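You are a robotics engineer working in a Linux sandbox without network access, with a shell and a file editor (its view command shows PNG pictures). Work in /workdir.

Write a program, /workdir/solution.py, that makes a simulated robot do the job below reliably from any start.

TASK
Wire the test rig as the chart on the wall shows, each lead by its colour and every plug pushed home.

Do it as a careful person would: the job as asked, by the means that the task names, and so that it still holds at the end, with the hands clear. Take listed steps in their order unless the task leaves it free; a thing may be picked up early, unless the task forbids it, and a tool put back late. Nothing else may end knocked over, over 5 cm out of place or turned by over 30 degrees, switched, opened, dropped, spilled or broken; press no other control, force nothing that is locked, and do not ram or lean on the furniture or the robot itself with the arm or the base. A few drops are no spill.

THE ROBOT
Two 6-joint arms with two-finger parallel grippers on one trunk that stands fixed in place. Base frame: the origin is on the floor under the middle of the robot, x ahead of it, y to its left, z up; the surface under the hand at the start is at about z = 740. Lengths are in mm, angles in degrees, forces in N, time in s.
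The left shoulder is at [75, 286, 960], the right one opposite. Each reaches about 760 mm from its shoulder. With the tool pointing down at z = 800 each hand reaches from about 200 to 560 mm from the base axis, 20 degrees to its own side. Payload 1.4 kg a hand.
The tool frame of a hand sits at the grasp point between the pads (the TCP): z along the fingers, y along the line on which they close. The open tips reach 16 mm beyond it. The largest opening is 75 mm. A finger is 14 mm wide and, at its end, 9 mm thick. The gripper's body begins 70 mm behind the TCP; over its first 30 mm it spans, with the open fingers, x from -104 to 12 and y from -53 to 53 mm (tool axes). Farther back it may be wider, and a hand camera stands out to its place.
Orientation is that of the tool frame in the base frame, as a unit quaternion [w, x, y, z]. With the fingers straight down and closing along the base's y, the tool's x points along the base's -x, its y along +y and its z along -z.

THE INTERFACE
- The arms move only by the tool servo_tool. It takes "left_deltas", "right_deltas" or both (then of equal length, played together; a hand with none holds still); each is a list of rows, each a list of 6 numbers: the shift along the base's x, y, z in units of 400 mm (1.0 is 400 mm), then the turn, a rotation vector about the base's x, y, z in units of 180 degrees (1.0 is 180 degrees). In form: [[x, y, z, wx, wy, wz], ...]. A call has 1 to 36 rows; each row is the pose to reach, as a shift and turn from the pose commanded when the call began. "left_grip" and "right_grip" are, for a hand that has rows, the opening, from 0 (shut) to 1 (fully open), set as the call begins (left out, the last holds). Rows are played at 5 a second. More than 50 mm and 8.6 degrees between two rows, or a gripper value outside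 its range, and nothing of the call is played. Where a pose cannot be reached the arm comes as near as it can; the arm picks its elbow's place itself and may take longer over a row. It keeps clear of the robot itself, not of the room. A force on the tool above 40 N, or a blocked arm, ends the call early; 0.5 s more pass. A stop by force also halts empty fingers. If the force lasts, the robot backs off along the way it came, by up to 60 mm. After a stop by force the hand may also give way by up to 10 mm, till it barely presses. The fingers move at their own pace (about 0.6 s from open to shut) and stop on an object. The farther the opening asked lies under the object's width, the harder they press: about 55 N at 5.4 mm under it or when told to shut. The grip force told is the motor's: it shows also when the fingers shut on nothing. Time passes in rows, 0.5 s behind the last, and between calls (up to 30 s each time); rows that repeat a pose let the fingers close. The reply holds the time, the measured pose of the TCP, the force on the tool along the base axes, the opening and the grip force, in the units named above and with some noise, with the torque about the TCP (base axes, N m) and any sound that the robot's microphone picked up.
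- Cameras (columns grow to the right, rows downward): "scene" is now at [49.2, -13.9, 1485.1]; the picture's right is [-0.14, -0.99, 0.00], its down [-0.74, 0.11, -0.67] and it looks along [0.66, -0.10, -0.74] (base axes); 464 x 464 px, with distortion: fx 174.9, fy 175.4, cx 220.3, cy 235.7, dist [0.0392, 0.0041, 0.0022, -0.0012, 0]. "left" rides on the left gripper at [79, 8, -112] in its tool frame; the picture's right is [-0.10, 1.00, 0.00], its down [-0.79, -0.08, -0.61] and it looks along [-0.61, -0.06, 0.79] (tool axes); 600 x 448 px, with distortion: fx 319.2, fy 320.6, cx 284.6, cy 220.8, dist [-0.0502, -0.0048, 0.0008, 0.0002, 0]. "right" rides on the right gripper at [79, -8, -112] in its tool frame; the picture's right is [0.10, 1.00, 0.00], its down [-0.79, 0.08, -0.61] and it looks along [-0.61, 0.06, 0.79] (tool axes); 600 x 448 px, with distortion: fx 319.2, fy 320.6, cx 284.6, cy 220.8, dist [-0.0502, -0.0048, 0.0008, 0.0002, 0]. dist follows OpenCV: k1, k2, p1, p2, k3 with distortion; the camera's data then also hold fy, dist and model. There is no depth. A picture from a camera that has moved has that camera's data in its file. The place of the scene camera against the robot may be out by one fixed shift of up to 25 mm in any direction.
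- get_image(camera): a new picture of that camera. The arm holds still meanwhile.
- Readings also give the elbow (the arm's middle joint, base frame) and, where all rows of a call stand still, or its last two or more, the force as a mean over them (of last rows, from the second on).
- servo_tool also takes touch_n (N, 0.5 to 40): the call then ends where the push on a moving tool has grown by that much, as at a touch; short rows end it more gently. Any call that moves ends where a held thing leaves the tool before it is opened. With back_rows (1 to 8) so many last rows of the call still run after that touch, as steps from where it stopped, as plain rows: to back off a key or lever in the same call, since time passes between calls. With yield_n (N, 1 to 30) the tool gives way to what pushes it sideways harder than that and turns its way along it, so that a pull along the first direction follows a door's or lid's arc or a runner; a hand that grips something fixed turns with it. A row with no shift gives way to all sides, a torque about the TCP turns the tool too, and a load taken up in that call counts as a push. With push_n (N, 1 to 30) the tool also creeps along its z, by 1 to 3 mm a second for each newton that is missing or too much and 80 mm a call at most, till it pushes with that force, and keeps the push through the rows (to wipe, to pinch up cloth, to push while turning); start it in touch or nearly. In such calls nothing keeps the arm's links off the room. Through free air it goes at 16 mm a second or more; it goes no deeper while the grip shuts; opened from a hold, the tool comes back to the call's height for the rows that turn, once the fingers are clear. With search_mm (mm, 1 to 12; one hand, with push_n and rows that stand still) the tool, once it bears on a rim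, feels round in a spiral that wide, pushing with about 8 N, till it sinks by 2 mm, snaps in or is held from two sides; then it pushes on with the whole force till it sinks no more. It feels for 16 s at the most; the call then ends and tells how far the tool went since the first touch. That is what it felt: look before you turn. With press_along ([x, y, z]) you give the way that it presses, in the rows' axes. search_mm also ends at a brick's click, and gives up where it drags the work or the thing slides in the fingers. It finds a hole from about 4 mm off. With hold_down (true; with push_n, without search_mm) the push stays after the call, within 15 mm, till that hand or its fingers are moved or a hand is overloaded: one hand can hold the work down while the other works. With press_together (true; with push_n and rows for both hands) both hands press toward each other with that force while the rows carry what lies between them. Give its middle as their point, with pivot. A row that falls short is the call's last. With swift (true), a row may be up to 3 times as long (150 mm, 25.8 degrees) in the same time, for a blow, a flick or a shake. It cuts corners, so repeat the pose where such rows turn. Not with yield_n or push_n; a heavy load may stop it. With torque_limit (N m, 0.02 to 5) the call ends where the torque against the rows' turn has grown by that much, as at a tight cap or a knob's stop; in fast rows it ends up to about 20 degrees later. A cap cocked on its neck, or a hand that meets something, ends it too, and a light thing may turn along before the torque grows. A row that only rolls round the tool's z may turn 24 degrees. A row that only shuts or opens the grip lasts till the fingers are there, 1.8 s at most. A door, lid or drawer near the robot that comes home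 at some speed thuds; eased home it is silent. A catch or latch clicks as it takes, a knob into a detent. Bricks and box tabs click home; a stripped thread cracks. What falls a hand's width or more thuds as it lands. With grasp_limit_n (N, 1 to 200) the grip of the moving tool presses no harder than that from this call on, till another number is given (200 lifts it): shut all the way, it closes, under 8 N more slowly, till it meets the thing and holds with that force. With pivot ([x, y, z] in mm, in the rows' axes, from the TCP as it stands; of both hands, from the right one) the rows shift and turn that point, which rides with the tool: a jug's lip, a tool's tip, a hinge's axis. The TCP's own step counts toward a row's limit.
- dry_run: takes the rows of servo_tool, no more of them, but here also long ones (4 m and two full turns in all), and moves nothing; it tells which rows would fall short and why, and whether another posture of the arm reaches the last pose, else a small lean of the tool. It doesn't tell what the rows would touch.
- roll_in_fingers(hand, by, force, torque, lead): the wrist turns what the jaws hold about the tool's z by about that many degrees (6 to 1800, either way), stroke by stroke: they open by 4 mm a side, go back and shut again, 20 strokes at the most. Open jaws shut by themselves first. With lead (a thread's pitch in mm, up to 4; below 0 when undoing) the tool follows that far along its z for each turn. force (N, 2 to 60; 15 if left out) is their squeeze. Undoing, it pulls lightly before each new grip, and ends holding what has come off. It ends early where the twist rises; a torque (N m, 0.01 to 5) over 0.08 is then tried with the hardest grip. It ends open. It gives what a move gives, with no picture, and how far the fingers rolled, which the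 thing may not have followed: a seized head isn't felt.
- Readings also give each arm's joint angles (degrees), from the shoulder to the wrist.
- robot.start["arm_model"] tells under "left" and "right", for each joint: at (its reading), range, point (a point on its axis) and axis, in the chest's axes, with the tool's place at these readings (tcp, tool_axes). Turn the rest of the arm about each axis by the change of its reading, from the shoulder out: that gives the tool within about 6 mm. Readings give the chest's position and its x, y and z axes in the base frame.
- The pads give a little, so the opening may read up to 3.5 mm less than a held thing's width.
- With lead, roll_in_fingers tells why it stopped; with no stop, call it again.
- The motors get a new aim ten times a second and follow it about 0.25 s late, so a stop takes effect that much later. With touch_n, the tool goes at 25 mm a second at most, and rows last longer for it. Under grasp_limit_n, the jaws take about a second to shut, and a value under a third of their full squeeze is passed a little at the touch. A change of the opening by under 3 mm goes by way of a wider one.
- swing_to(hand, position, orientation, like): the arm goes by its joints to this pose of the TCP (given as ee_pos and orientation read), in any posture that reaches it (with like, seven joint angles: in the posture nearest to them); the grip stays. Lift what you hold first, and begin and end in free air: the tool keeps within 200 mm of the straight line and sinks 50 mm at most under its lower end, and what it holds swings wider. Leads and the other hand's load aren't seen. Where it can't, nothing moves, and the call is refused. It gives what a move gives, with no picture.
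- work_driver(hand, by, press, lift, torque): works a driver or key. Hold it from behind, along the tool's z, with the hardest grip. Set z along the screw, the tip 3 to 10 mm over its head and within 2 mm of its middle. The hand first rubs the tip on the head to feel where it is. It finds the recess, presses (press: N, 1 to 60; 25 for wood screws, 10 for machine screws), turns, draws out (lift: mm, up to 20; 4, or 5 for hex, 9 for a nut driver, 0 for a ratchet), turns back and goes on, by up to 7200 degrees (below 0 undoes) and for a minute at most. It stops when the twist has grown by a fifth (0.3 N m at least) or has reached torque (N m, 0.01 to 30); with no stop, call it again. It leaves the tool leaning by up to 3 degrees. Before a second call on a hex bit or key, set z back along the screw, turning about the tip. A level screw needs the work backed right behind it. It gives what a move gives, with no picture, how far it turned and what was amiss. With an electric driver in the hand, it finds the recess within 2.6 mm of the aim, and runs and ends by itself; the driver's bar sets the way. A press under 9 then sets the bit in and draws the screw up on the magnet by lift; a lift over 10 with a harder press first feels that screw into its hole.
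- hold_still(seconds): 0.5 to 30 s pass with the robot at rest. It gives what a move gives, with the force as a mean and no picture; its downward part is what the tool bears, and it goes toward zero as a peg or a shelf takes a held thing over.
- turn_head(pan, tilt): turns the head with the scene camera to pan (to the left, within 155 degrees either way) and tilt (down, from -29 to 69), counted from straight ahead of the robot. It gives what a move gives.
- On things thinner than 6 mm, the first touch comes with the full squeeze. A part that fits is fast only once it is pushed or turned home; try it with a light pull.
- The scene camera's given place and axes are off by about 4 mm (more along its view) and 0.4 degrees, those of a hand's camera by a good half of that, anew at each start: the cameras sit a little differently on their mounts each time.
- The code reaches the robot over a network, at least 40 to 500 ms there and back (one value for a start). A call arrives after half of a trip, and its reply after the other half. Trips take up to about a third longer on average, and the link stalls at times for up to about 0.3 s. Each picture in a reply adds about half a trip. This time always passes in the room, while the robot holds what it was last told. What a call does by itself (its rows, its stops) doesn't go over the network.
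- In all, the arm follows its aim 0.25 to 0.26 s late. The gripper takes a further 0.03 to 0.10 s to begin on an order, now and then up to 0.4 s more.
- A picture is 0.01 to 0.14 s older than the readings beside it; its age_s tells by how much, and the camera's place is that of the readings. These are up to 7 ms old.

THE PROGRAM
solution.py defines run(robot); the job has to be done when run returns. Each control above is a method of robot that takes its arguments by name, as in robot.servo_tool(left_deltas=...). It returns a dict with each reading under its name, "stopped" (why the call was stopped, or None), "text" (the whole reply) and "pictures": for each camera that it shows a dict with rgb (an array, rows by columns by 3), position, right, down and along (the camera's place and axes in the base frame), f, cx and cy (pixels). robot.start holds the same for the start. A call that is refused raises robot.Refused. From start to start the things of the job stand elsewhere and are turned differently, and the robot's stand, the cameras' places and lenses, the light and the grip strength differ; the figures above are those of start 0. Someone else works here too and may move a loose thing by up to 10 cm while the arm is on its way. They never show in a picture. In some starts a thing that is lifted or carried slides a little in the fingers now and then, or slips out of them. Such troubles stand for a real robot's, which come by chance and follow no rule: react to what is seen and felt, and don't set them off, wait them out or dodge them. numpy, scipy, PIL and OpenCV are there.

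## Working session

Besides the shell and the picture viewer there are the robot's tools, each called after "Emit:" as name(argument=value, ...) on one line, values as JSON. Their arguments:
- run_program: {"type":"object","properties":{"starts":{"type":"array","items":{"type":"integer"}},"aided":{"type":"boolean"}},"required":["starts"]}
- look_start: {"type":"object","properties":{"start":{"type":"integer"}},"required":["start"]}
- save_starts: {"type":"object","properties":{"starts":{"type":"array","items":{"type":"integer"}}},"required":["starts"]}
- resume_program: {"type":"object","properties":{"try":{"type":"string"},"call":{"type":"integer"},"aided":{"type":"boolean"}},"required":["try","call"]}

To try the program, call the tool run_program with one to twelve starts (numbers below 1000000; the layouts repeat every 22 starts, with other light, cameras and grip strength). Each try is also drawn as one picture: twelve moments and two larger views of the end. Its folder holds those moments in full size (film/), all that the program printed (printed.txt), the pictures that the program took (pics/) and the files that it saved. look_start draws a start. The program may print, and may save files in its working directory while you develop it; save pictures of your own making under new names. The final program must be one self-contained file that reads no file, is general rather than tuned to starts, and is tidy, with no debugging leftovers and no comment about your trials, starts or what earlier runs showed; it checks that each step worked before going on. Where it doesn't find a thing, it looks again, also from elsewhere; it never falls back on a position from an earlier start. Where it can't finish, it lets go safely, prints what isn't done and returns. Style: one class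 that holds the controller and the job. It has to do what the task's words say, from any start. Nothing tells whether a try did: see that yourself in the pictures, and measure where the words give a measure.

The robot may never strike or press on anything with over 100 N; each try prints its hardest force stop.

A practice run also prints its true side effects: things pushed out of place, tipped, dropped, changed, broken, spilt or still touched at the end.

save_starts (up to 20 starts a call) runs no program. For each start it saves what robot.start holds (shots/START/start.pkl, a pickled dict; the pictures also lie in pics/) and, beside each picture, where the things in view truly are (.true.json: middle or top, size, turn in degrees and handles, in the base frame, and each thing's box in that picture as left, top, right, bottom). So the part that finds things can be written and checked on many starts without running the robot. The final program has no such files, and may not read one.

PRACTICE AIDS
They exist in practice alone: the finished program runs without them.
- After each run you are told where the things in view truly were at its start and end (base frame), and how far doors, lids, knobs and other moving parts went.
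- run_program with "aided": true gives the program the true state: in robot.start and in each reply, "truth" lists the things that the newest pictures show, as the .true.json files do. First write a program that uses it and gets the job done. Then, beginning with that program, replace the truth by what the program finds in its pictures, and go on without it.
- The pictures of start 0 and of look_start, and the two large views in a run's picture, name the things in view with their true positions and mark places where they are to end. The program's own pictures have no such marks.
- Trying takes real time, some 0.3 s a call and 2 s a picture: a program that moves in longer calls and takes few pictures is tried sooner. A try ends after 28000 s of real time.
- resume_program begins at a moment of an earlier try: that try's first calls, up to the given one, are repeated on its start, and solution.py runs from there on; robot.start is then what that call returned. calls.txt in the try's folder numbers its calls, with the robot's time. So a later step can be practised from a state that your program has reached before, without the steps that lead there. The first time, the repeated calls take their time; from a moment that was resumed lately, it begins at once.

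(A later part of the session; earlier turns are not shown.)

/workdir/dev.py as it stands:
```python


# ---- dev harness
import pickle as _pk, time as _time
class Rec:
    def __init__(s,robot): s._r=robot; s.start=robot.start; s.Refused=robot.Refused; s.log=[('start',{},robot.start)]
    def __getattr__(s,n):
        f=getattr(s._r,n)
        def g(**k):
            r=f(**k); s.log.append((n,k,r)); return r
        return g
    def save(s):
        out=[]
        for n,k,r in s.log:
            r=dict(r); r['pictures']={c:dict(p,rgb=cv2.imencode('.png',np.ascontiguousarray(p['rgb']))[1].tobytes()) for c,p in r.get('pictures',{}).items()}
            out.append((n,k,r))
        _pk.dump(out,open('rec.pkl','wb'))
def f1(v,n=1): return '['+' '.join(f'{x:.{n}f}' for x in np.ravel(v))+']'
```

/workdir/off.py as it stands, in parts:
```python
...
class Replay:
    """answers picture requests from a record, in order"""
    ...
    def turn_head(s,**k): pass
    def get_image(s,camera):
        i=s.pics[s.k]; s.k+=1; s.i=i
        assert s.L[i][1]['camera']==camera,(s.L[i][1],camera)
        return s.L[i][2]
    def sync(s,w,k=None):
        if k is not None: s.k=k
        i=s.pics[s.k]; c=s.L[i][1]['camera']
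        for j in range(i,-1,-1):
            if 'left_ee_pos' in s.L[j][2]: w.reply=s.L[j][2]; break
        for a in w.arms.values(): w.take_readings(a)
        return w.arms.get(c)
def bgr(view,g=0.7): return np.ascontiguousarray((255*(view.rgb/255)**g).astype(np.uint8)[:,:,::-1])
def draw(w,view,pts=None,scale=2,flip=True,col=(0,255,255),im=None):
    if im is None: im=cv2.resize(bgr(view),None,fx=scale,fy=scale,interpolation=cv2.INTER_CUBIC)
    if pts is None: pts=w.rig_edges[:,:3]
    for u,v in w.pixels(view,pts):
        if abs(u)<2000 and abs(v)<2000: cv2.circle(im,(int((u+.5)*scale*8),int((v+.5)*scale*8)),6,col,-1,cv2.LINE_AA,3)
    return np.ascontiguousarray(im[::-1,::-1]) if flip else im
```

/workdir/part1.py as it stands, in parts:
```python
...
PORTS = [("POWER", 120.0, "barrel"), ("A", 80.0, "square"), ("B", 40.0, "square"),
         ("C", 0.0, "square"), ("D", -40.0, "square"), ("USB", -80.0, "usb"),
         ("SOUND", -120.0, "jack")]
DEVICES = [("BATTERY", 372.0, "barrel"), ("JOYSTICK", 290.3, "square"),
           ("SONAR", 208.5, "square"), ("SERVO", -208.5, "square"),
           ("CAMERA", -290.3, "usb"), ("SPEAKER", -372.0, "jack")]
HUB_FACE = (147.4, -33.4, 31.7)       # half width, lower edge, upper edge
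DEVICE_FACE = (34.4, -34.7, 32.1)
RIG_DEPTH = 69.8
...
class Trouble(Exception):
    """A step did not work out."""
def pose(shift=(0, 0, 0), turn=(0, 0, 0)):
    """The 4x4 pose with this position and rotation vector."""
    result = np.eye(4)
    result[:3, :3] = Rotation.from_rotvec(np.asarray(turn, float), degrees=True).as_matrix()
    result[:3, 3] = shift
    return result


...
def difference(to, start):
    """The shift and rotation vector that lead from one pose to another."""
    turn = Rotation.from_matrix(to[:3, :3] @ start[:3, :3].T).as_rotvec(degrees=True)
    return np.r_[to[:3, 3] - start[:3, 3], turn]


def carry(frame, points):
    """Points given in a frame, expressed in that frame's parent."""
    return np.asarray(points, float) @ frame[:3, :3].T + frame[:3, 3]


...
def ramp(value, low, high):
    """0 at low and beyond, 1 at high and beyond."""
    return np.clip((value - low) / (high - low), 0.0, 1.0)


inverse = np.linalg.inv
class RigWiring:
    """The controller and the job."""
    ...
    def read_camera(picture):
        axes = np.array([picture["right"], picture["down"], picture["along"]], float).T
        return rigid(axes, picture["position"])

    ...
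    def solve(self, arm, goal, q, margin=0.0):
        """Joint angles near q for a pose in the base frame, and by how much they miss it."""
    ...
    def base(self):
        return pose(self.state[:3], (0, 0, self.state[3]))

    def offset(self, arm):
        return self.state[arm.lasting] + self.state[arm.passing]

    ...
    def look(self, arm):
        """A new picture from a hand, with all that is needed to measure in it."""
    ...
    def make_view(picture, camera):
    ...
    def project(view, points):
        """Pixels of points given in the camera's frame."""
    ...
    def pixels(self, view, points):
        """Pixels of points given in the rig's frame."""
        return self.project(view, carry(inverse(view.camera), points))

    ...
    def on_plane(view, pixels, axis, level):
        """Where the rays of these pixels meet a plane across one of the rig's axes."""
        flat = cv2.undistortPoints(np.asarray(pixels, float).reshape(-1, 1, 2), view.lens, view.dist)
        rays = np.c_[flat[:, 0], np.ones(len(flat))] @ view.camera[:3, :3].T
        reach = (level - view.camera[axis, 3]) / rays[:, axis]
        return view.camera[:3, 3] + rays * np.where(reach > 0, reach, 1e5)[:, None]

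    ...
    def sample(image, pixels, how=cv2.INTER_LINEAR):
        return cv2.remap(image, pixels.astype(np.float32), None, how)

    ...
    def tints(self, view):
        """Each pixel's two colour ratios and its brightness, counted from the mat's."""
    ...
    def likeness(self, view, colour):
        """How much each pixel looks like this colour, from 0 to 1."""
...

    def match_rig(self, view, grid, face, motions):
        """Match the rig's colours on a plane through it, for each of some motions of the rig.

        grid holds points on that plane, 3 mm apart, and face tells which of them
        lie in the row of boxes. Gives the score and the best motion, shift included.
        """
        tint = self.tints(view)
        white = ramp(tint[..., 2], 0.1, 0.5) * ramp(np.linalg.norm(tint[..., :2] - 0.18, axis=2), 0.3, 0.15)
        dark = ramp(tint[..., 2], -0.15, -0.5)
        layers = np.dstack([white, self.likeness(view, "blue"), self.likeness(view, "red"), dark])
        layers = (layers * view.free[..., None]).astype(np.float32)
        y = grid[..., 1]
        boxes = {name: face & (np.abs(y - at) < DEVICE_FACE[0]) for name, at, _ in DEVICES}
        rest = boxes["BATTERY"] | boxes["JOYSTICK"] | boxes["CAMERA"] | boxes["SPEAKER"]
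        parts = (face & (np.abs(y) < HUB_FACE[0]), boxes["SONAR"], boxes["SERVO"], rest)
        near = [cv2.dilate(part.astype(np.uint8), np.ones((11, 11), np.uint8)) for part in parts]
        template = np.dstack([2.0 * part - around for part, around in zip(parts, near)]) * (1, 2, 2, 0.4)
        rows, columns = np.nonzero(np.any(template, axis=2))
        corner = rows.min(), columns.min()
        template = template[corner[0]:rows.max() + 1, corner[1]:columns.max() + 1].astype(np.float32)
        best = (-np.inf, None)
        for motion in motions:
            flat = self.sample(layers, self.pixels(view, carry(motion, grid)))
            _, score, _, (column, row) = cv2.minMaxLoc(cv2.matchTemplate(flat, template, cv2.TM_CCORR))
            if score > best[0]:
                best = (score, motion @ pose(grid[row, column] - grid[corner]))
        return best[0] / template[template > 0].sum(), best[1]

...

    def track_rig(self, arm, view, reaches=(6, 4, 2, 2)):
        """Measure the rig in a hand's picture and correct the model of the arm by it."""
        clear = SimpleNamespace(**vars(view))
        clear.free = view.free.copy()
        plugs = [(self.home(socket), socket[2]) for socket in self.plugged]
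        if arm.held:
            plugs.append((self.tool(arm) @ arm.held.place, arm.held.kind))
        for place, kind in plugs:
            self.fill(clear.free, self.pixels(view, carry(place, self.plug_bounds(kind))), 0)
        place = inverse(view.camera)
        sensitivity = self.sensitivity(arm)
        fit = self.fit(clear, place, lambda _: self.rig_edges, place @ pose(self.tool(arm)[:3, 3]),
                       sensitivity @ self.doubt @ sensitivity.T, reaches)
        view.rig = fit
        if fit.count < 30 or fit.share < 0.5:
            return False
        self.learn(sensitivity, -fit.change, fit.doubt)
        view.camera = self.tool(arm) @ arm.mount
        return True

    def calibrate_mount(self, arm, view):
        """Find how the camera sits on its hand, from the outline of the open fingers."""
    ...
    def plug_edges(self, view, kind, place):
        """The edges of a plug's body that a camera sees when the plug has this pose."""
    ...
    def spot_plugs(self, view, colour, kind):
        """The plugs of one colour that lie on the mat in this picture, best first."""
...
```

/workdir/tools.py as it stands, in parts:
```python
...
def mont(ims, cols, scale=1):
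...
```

View /workdir/tmp/a.png

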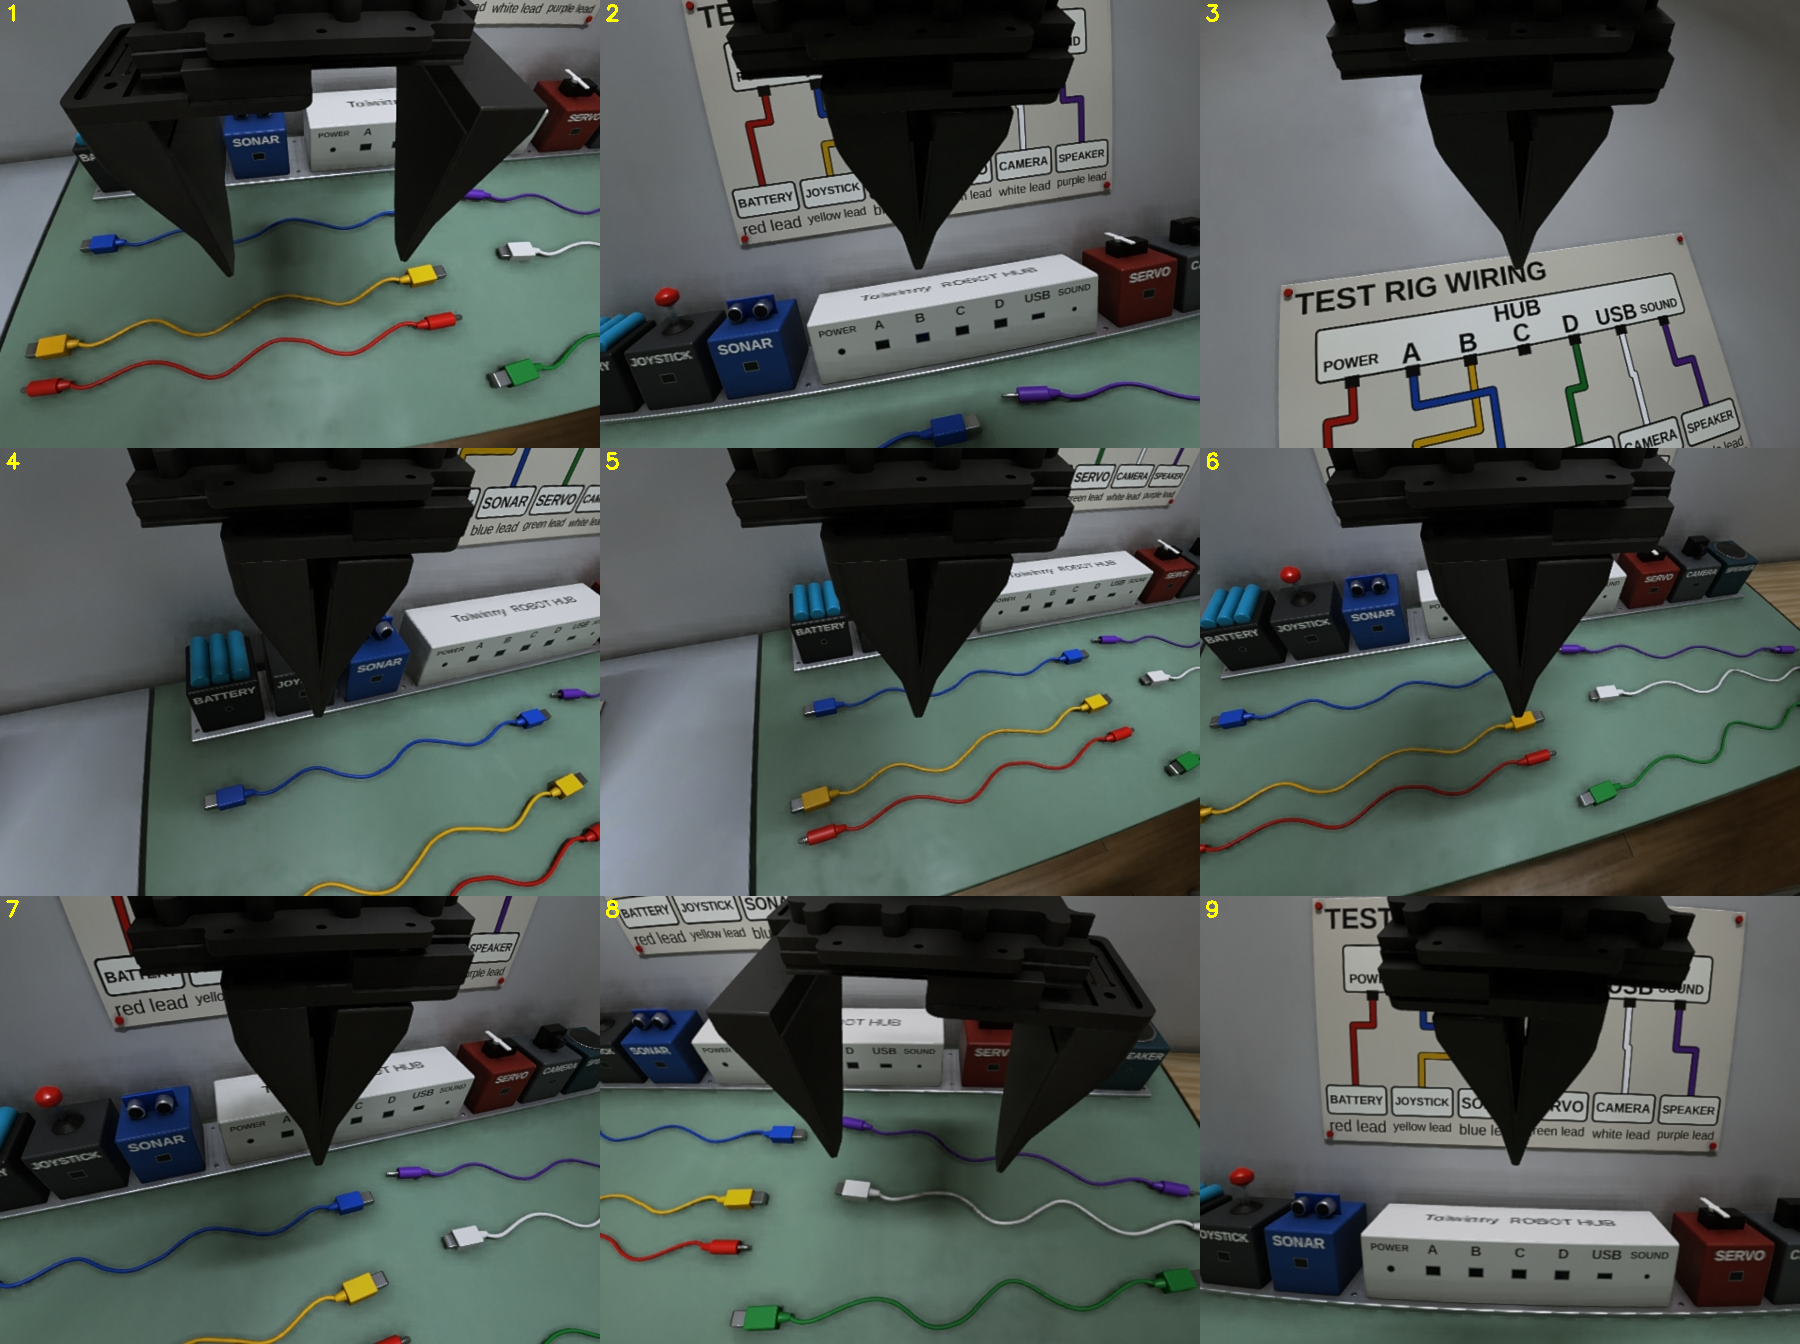

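```bash
cd /workdir && python3 - <<'EOF'
s=open('part1.py').read()
a=s.index("    def match_rig(self, view, grid, face, motions):")
b=s.index("    def track_rig(self")
new='''    def match_rig(self, view):
        """Match the colours of the boxes' tops. Gives the score and where the rig seems to be."""
        tint = self.tints(view)
        white = ramp(tint[..., 2], 0.1, 0.5) * ramp(np.linalg.norm(tint[..., :2] - 0.18, axis=2), 0.3, 0.15)
        dark = ramp(tint[..., 2], -0.15, -0.5)
        layers = np.dstack([white, self.likeness(view, "blue"), self.likeness(view, "red"), dark])
        x, y = np.meshgrid(np.arange(-240, 320, 3.0), np.arange(-750, 750, 3.0))
        grid, row = np.dstack([x, y, np.full_like(x, HUB_FACE[2])]), (x > -12) & (x < RIG_DEPTH)
        boxes = {name: row & (np.abs(y - at) < DEVICE_FACE[0]) for name, at, _ in DEVICES}
        rest = boxes["BATTERY"] | boxes["JOYSTICK"] | boxes["CAMERA"] | boxes["SPEAKER"]
        parts = (row & (np.abs(y) < HUB_FACE[0]), boxes["SONAR"], boxes["SERVO"], rest)
        near = [cv2.dilate(part.astype(np.uint8), np.ones((11, 11), np.uint8)) for part in parts]
        template = np.dstack([2.0 * part - around for part, around in zip(parts, near)]) * (1, 2, 2, 0.4)
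        rows, columns = np.nonzero(np.any(template, axis=2))
        corner = rows.min(), columns.min()
        template = template[corner[0]:rows.max() + 1, corner[1]:columns.max() + 1].astype(np.float32)
        best = (-np.inf, None)
        for yaw in np.arange(-15, 15.1, 1.5):
            turn = pose(turn=(0, 0, yaw))
            flat = self.sample(layers.astype(np.float32), self.pixels(view, carry(turn, grid)))
            _, score, _, at = cv2.minMaxLoc(cv2.matchTemplate(flat, template, cv2.TM_CCORR))
            if score > best[0]:
                best = (score, turn @ pose(grid[at[::-1]] - grid[corner]))
        return best[0] / template[template > 0].sum(), best[1]

    def find_rig_from_head(self):
        """Place the robot roughly in the rig's frame."""
        for pan, tilt in ((0, 55), (-10, 45), (12, 50)):
            self.robot.turn_head(pan=pan, tilt=tilt)
            picture = self.robot.get_image(camera="scene")["pictures"]["scene"]
            score, rig = self.match_rig(self.make_view(picture, self.base() @ self.read_camera(picture)))
            if score > 0.3:
                self.state[:4] = difference(inverse(rig) @ self.base(), np.eye(4))[[0, 1, 2, 5]]
                return
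        raise Trouble("the rig was not found")

    def spot_sockets(self, view):
        """The hub's sockets as a row of dark spots: their places in the rig and their pixels."""
        grey = view.soft.mean(2)
        dark = 1 - grey / cv2.morphologyEx(grey, cv2.MORPH_CLOSE, np.ones((21, 21), np.uint8))
        _, labels, sizes, spots = cv2.connectedComponentsWithStats(((dark > 0.25) * view.free).astype(np.uint8))
        depth = np.bincount(labels.ravel(), dark.ravel()) / sizes[:, 4]
        solid = sizes[:, 4] / (sizes[:, 2] * sizes[:, 3])
        at = self.on_plane(view, spots, 0, 0.0)[:, 1:]
        keep = (solid > 0.5) & (sizes[:, 4] > 3) & (sizes[:, 4] < 400) & (np.abs(at) < (220, 90)).all(1)
        spots, at, worth = spots[keep], at[keep], (depth * solid)[keep]
        ys = np.array([y for _, y, _ in PORTS])
        best = (0.0, [], [])
        for a, d in itertools.permutations(at, 2):
            if 96 < a[0] - d[0] < 144 and abs(a[1] - d[1]) < 30:
                row = d + np.outer((ys - ys[4]) / (ys[1] - ys[4]), a - d)
                gaps = np.linalg.norm(row[:, None] - at, axis=2)
                hit, nearest = gaps.min(1) < 2.5 + np.abs(ys - 20) / 40, gaps.argmin(1)
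                if hit.sum() >= 6 and worth[nearest[hit]].sum() > best[0]:
                    best = (worth[nearest[hit]].sum(), np.outer(ys[hit], (0, 1, 0)), spots[nearest[hit]])
        return best[1:]

    def find_rig_from_hand(self, arm, view):
        """A wide search for the rig in a hand's picture, for an arm whose errors are unknown."""
        sockets, spots = self.spot_sockets(view)
        if len(spots) == 0:
            return False
        before = self.state.copy()
        for _ in range(4):
            tool, sensitivity = self.tool(arm), self.sensitivity(arm)

            def sockets_at(change):
                moved = pose(tool[:3, 3] + change[:3], change[3:]) @ pose(-tool[:3, 3]) @ tool
                return self.project(view, carry(inverse(moved @ arm.mount), sockets)).ravel()

            now = sockets_at(np.zeros(6))
            jacobian = np.transpose([sockets_at(0.1 * step) - now for step in np.eye(6)]) * 10 @ sensitivity
            miss = spots.ravel() - now + jacobian @ (self.state - before)
            spread = jacobian @ self.doubt @ jacobian.T + 0.25 * np.eye(len(now))
            self.state = before + self.doubt @ jacobian.T @ np.linalg.solve(spread, miss)
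        view.camera = self.tool(arm) @ arm.mount
        if self.track_rig(arm, view, (3, 5, 6, 4, 3, 2, 2)):
            return True
        self.state = before
        return False

'''
open('part1.py','w').write(s[:a]+new+s[b:])
EOF
cat > t2.py <<'EOF'
from off import *
from part1 import *
from dev import f1
from tools import mont
ims=[]
for run in sys.argv[1:]:
    R=Replay(run); w=RigWiring(R); w.state[:4]=(-530,80,-778,0)
    w.find_rig_from_head(); print(w.state[:4],R.k)
    for h in 'lr':
        a=R.sync(w); v=w.look(a); w.calibrate_mount(a,v)
        a=R.sync(w); v=w.look(a)
        print(len(w.spot_sockets(v)[0]),w.find_rig_from_hand(a,v),v.rig.share,v.rig.count,f1(w.state[:4]),f1(w.offset(a))); ims.append(draw(w,v,None,1))
        if h=='l': a=R.sync(w); v=w.look(a)
        for i in range(4):
            a=R.sync(w); v=w.look(a); print('  track',w.track_rig(a,v),round(v.rig.share,2),v.rig.count,f1(v.rig.change),f1(w.state[:4]),f1(w.offset(a)))
            if i in (0,2): ims.append(draw(w,v,None,1))
cv2.imwrite('tmp/a.png',mont(ims,3))
EOF
sed -i '1i import numpy as np, cv2' dev.py; python3 t2.py 008_start0 008_start1
```

```text
[-554.  101. -778.    0.] 1
7 True 0.9276485788113695 359 [-547.8 104.6 -778.5 -0.8] [0.1 0.7 0.6 0.8 0.9 -2.0]
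  track True 0.94 297 [5.0 2.0 -1.2 1.1 0.8 -0.2] [-548.7 94.9 -781.3 0.2] [-0.2 -0.4 1.2 0.3 -0.0 -3.0]
  track True 0.95 297 [-1.3 -1.6 -1.5 -0.0 0.1 -0.3] [-549.6 96.6 -780.3 0.1] [-0.4 -0.1 0.9 0.4 0.1 -2.9]
  track True 0.91 279 [-0.7 -1.5 0.5 -0.4 0.1 -0.1] [-549.0 96.6 -780.0 0.1] [-0.3 0.0 1.1 0.5 0.5 -2.9]
  track True 0.88 347 [2.1 1.7 1.0 -0.0 -0.3 0.2] [-549.3 97.0 -780.1 0.1] [-0.0 0.2 1.0 0.5 0.2 -2.8]
7 True 0.9592391304347826 353 [-554.6 98.1 -780.9 -0.9] [1.4 -0.3 0.3 -1.2 0.1 0.6]
  track True 0.95 258 [-0.5 -0.5 -0.3 -0.7 0.7 0.2] [-556.1 99.9 -780.2 -1.2] [1.3 -0.1 -0.1 -1.7 -0.7 0.4]
  track True 0.97 257 [-0.5 0.6 -1.3 -0.1 0.3 0.3] [-556.5 99.9 -779.8 -1.3] [1.1 -0.0 -0.3 -1.6 -0.7 0.4]
  track True 0.9 289 [-1.5 0.9 0.2 0.3 0.1 0.1] [-556.3 100.1 -779.1 -1.3] [1.0 0.2 -0.2 -1.6 -0.2 0.3]
  track True 0.9 317 [1.4 -1.8 1.0 -0.0 -0.2 -0.2] [-556.4 99.9 -779.1 -1.3] [1.3 0.3 -0.2 -1.6 -0.4 0.4]
[-530.    5. -778.    0.] 1
7 True 0.914364640883978 331 [-508.6 -6.1 -779.1 0.3] [-0.5 0.5 0.1 -0.2 2.1 -0.6]
  track True 0.9 212 [-3.5 2.2 -1.5 -0.4 0.0 -0.3] [-505.2 -3.5 -778.5 -0.6] [-0.4 -0.2 0.7 0.1 2.4 0.8]
  track True 0.93 189 [-1.2 -1.5 -1.3 -0.2 0.2 -0.3] [-505.4 -1.8 -778.3 -0.7] [-0.4 -0.1 0.4 0.3 2.7 1.1]
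  track True 0.93 280 [-1.3 -1.7 0.5 -0.5 0.1 -0.0] [-504.4 -2.3 -777.7 -0.7] [-0.4 -0.1 0.8 0.4 3.0 0.9]
  track True 0.88 312 [2.0 1.6 1.2 0.0 -0.2 0.3] [-505.2 -1.8 -777.6 -0.8] [-0.1 0.1 0.9 0.3 2.7 1.0]
7 True 0.9319371727748691 356 [-504.3 -1.7 -778.3 -0.6] [0.6 1.0 0.1 -0.4 0.9 1.7]
  track True 0.92 252 [-0.8 -2.4 -0.8 -0.1 0.3 0.0] [-503.3 -1.0 -778.4 -0.4] [0.7 0.4 0.5 -0.5 0.8 2.0]
  track True 0.97 226 [-0.6 0.6 -0.3 0.1 0.2 0.3] [-503.1 -1.2 -778.5 -0.4] [0.5 0.3 0.5 -0.5 1.0 2.1]
  track True 0.95 310 [-1.1 1.9 0.2 0.5 0.2 0.1] [-502.6 -1.2 -778.6 -0.3] [0.5 0.2 0.6 -0.2 1.4 2.1]
  track True 0.95 349 [1.8 -1.5 0.5 -0.0 -0.1 -0.2] [-502.6 -1.3 -778.7 -0.3] [0.8 0.3 0.7 -0.2 1.2 2.2]
```

View /workdir/tmp/a.png

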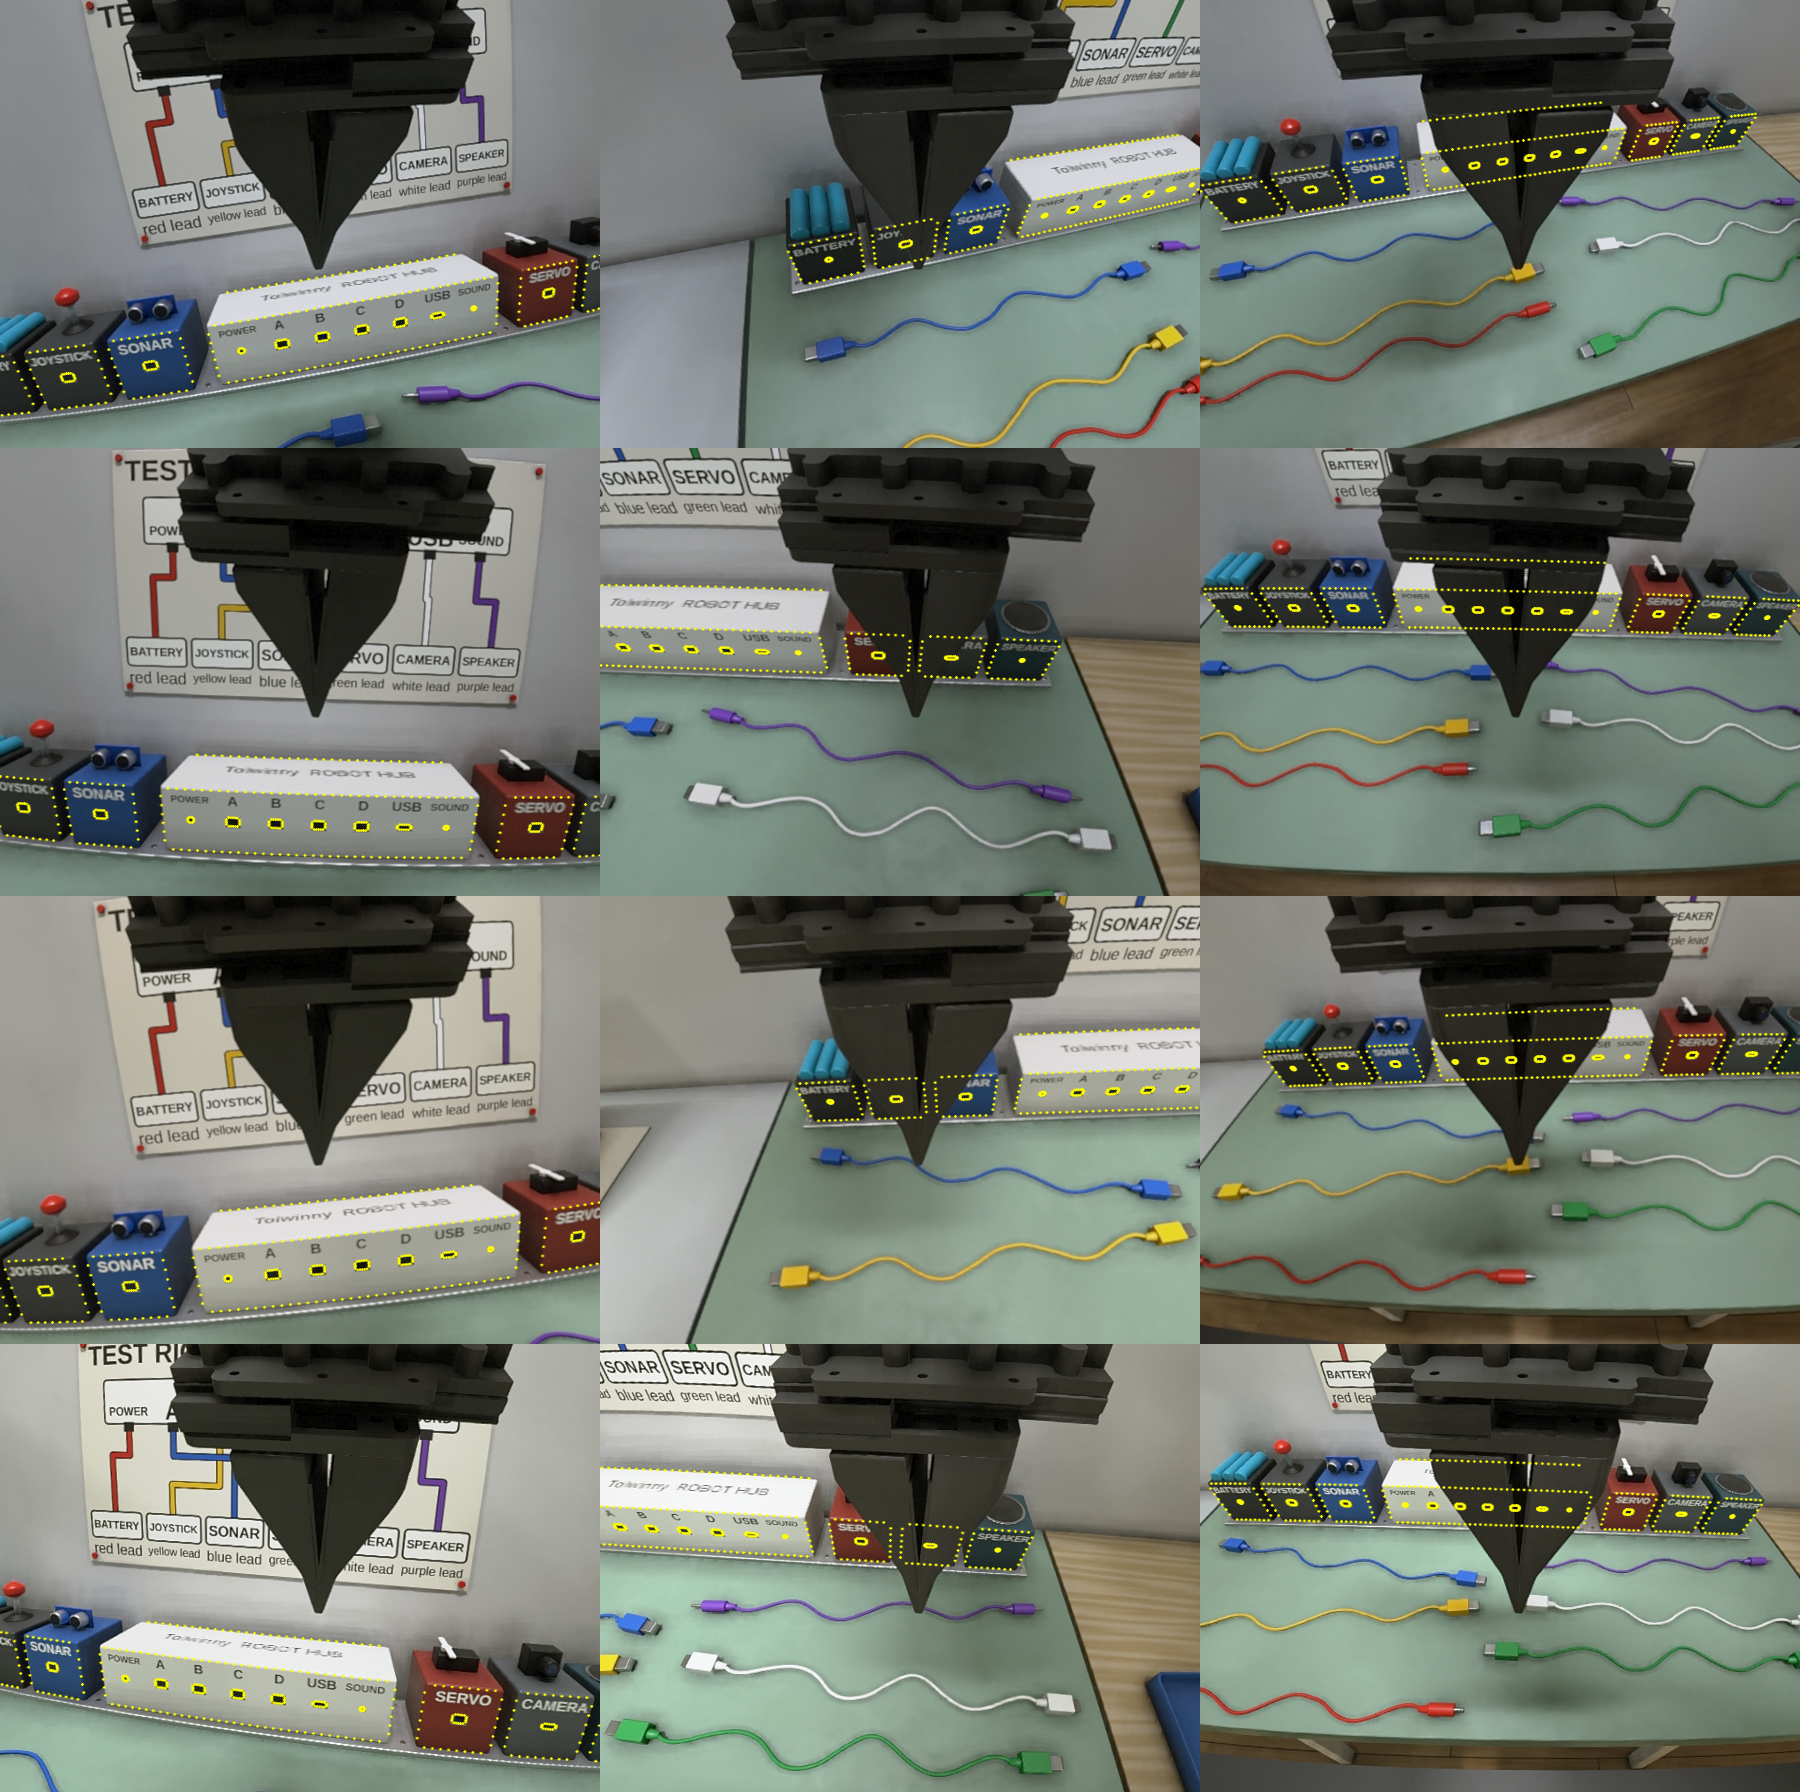

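```bash
cd /workdir && cat > t4.py <<'EOF'
from off import *
from part1 import *
from dev import f1
from tools import mont
import time
KIND=dict(red='barrel',blue='square',yellow='square',green='square',white='usb',purple='jack')
ims=[];ch=[]
for run in sys.argv[1:]:
    R=Replay(run); w=RigWiring(R); w.state[:4]=(-530,80,-778,0)
    w.find_rig_from_head(); obs={}
    for h in 'lr':
        a=R.sync(w); v=w.look(a); w.calibrate_mount(a,v)
        a=R.sync(w); v=w.look(a); w.find_rig_from_hand(a,v)
        yy,zz=np.meshgrid(np.arange(250,-250,-1.),np.arange(420,50,-1.))
        ch.append(w.sample(bgr(v),w.pixels(v,np.dstack([np.full_like(yy,85),yy,zz]))))
        if h=='l':
            a=R.sync(w); v=w.look(a); ch.append(w.sample(bgr(v),w.pixels(v,np.dstack([np.full_like(yy,85),yy,zz]))))
        for i in range(4):
            a=R.sync(w); v=w.look(a); w.track_rig(a,v); pts=[]; t=time.time()
            for c,k in KIND.items():
                for p in w.spot_plugs(v,c,k):
                    obs.setdefault((c,p.place[1,0]>0),[]).append((p,v.camera[:3,3],h+str(i)))
                    pts.append(carry(p.place,w.plug_edges(v,k,inverse(v.camera)@p.place)[:,:3]))
            if i in (0,1,2): ims.append(draw(w,v,np.vstack(pts),1,col=(0,0,0)))
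    print('time',time.time()-t)
    for key,l in sorted(obs.items()):
        A=np.zeros((3,3));b=np.zeros(3)
        for p,c,_ in l:
            d=p.place[:3,3]-c; d/=np.linalg.norm(d); M=np.eye(3)-np.outer(d,d); A+=M; b+=M@c
        print(key,f1(np.linalg.solve(A+1e-9*np.eye(3),b)) if len(l)>2 else '',' | '.join(f'{n} {f1(p.place[:3,3],0)} {np.degrees(np.arctan2(p.place[1,0],p.place[0,0])):.0f} s{p.score:.2f}' for p,c,n in l))
cv2.imwrite('tmp/a.png',mont(ims,3));cv2.imwrite('tmp/b.png',mont(ch,3))
EOF
python3 t4.py 008_start0 008_start1
```

```text
time 0.6545860767364502
('blue', np.False_) [-78.6 34.4 -35.9] l0 [-80 38 -32] -89 s1.08 | l1 [-81 38 -32] -87 s1.05 | l3 [-80 36 -33] -92 s1.10 | r0 [-80 31 -32] -92 s0.96 | r1 [-81 32 -33] -93 s0.96 | r2 [-82 34 -32] -89 s1.03 | r3 [-80 34 -33] -88 s1.10
('blue', np.True_) [-78.4 384.2 -35.1] l0 [-79 384 -33] 91 s1.06 | l1 [-80 384 -33] 90 s1.08 | l2 [-80 382 -33] 85 s1.05 | r2 [-81 381 -32] 86 s1.07
('green', np.False_)  r1 [-228 -348 -33] -82 s1.09
('green', np.True_) [-261.8 0.2 -33.9] l1 [-262 3 -31] 95 s0.92 | l2 [-262 2 -32] 97 s1.01 | r1 [-262 -1 -32] 93 s1.07 | r2 [-262 -0 -32] 96 s1.14
('purple', np.False_) [-138.9 -385.2 -34.5] l2 [-140 -382 -32] -101 s1.03 | r0 [-140 -383 -32] -105 s1.05 | r1 [-140 -385 -32] -102 s1.09
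('purple', np.True_) [-61.6 -45.0 -35.6] l0 [-63 -41 -32] 77 s0.95 | l1 [-64 -41 -33] 73 s0.93 | l2 [-67 -45 -31] 83 s0.89 | l3 [-63 -42 -32] 76 s1.02 | r0 [-63 -47 -32] 77 s1.09 | r1 [-65 -47 -32] 75 s1.08 | r3 [-63 -44 -32] 78 s1.12
('red', np.False_) [-206.0 54.2 -38.3] l0 [-206 67 -31] -102 s0.71 | l1 [-208 57 -32] -88 s1.00 | l2 [-208 53 -32] -87 s1.01 | r1 [-208 52 -32] -89 s0.91 | r2 [-208 52 -33] -85 s1.07
('red', np.True_)  l1 [-223 402 -32] 92 s1.01
('white', np.False_)  r0 [-182 -408 -32] -95 s0.99 | r1 [-182 -408 -32] -97 s0.96
('white', np.True_) [-146.2 -61.1 -35.5] l1 [-148 -55 -32] 84 s0.83 | l2 [-148 -58 -32] 83 s0.94 | l3 [-147 -59 -32] 84 s0.98 | r0 [-148 -63 -32] 86 s0.94 | r1 [-149 -63 -32] 85 s0.94 | r2 [-148 -61 -33] 83 s1.03 | r3 [-147 -61 -32] 84 s1.02
('yellow', np.False_) [-159.5 55.5 -35.3] l0 [-160 58 -32] -86 s1.07 | l1 [-161 58 -32] -84 s1.05 | l2 [-161 57 -32] -85 s0.96 | l3 [-160 56 -33] -84 s1.08 | r1 [-161 53 -32] -87 s0.91 | r2 [-161 55 -33] -82 s1.07 | r3 [-160 54 -33] -83 s1.00
('yellow', np.True_)  l1 [-189 404 -33] 98 s1.02
time 0.8063507080078125
('blue', np.False_) [-106.1 22.2 -35.6] l0 [-108 24 -33] -94 s1.06 | l1 [-109 25 -32] -99 s1.02 | l3 [-108 22 -33] -96 s1.07 | r0 [-108 19 -32] -100 s0.92 | r1 [-108 20 -32] -101 s0.95 | r2 [-109 21 -32] -95 s1.06 | r3 [-108 21 -33] -97 s1.03
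('blue', np.True_) [-55.8 368.3 -35.7] l0 [-58 367 -33] 78 s1.01 | l1 [-59 367 -32] 72 s0.94 | l2 [-59 364 -32] 77 s1.00 | l3 [-58 364 -32] 78 s0.99 | r2 [-59 365 -32] 78 s1.05
('green', np.False_)  r0 [-219 -382 -32] -90 s1.10 | r1 [-220 -382 -32] -92 s1.10
('green', np.True_) [-209.5 -32.3 -34.4] l2 [-210 -32 -32] 87 s1.12 | r0 [-210 -34 -32] 88 s1.09 | r1 [-211 -34 -32] 85 s1.11 | r2 [-210 -33 -32] 88 s1.13 | r3 [-210 -32 -33] 88 s1.10
('purple', np.False_) [-57.6 -403.2 -35.9] r0 [-60 -401 -32] -86 s1.09 | r1 [-61 -402 -32] -84 s1.14 | r2 [-61 -399 -32] -85 s1.03
('purple', np.True_) [-77.4 -53.7 -35.5] l1 [-81 -52 -32] 87 s0.99 | l2 [-80 -53 -32] 89 s1.08 | l3 [-79 -52 -33] 92 s1.00 | r0 [-80 -57 -31] 91 s1.00 | r1 [-80 -56 -32] 91 s1.05 | r3 [-79 -53 -32] 92 s1.08
('red', np.False_) [-273.9 30.4 -34.8] l1 [-275 32 -32] -90 s0.99 | l2 [-274 31 -33] -88 s1.11 | r1 [-275 28 -32] -91 s0.80 | r2 [-275 29 -33] -89 s1.07
('red', np.True_)  l1 [-276 378 -32] 92 s1.06
('white', np.False_)  r0 [-168 -417 -33] -91 s1.06 | r1 [-168 -417 -32] -97 s0.95
('white', np.True_) [-143.8 -69.9 -33.8] l2 [-144 -68 -33] 82 s0.98 | l3 [-144 -68 -33] 86 s1.03 | r0 [-144 -70 -32] 86 s1.01 | r1 [-145 -70 -32] 85 s0.97 | r2 [-146 -74 -32] 83 s0.79 | r3 [-144 -69 -33] 86 s1.07
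('yellow', np.False_) [-152.5 28.1 -34.5] l0 [-153 30 -32] -82 s1.05 | l1 [-154 29 -32] -83 s1.02 | l2 [-153 28 -32] -84 s0.75 | l3 [-153 28 -33] -83 s1.13 | r1 [-154 26 -32] -85 s0.94 | r2 [-154 28 -33] -81 s1.07 | r3 [-153 28 -33] -79 s1.02
('yellow', np.True_) [-191.8 375.3 -32.9] l0 [-192 375 -33] 93 s1.03 | l1 [-193 375 -32] 97 s1.02 | l2 [-191 375 -32] 93 s1.02
```

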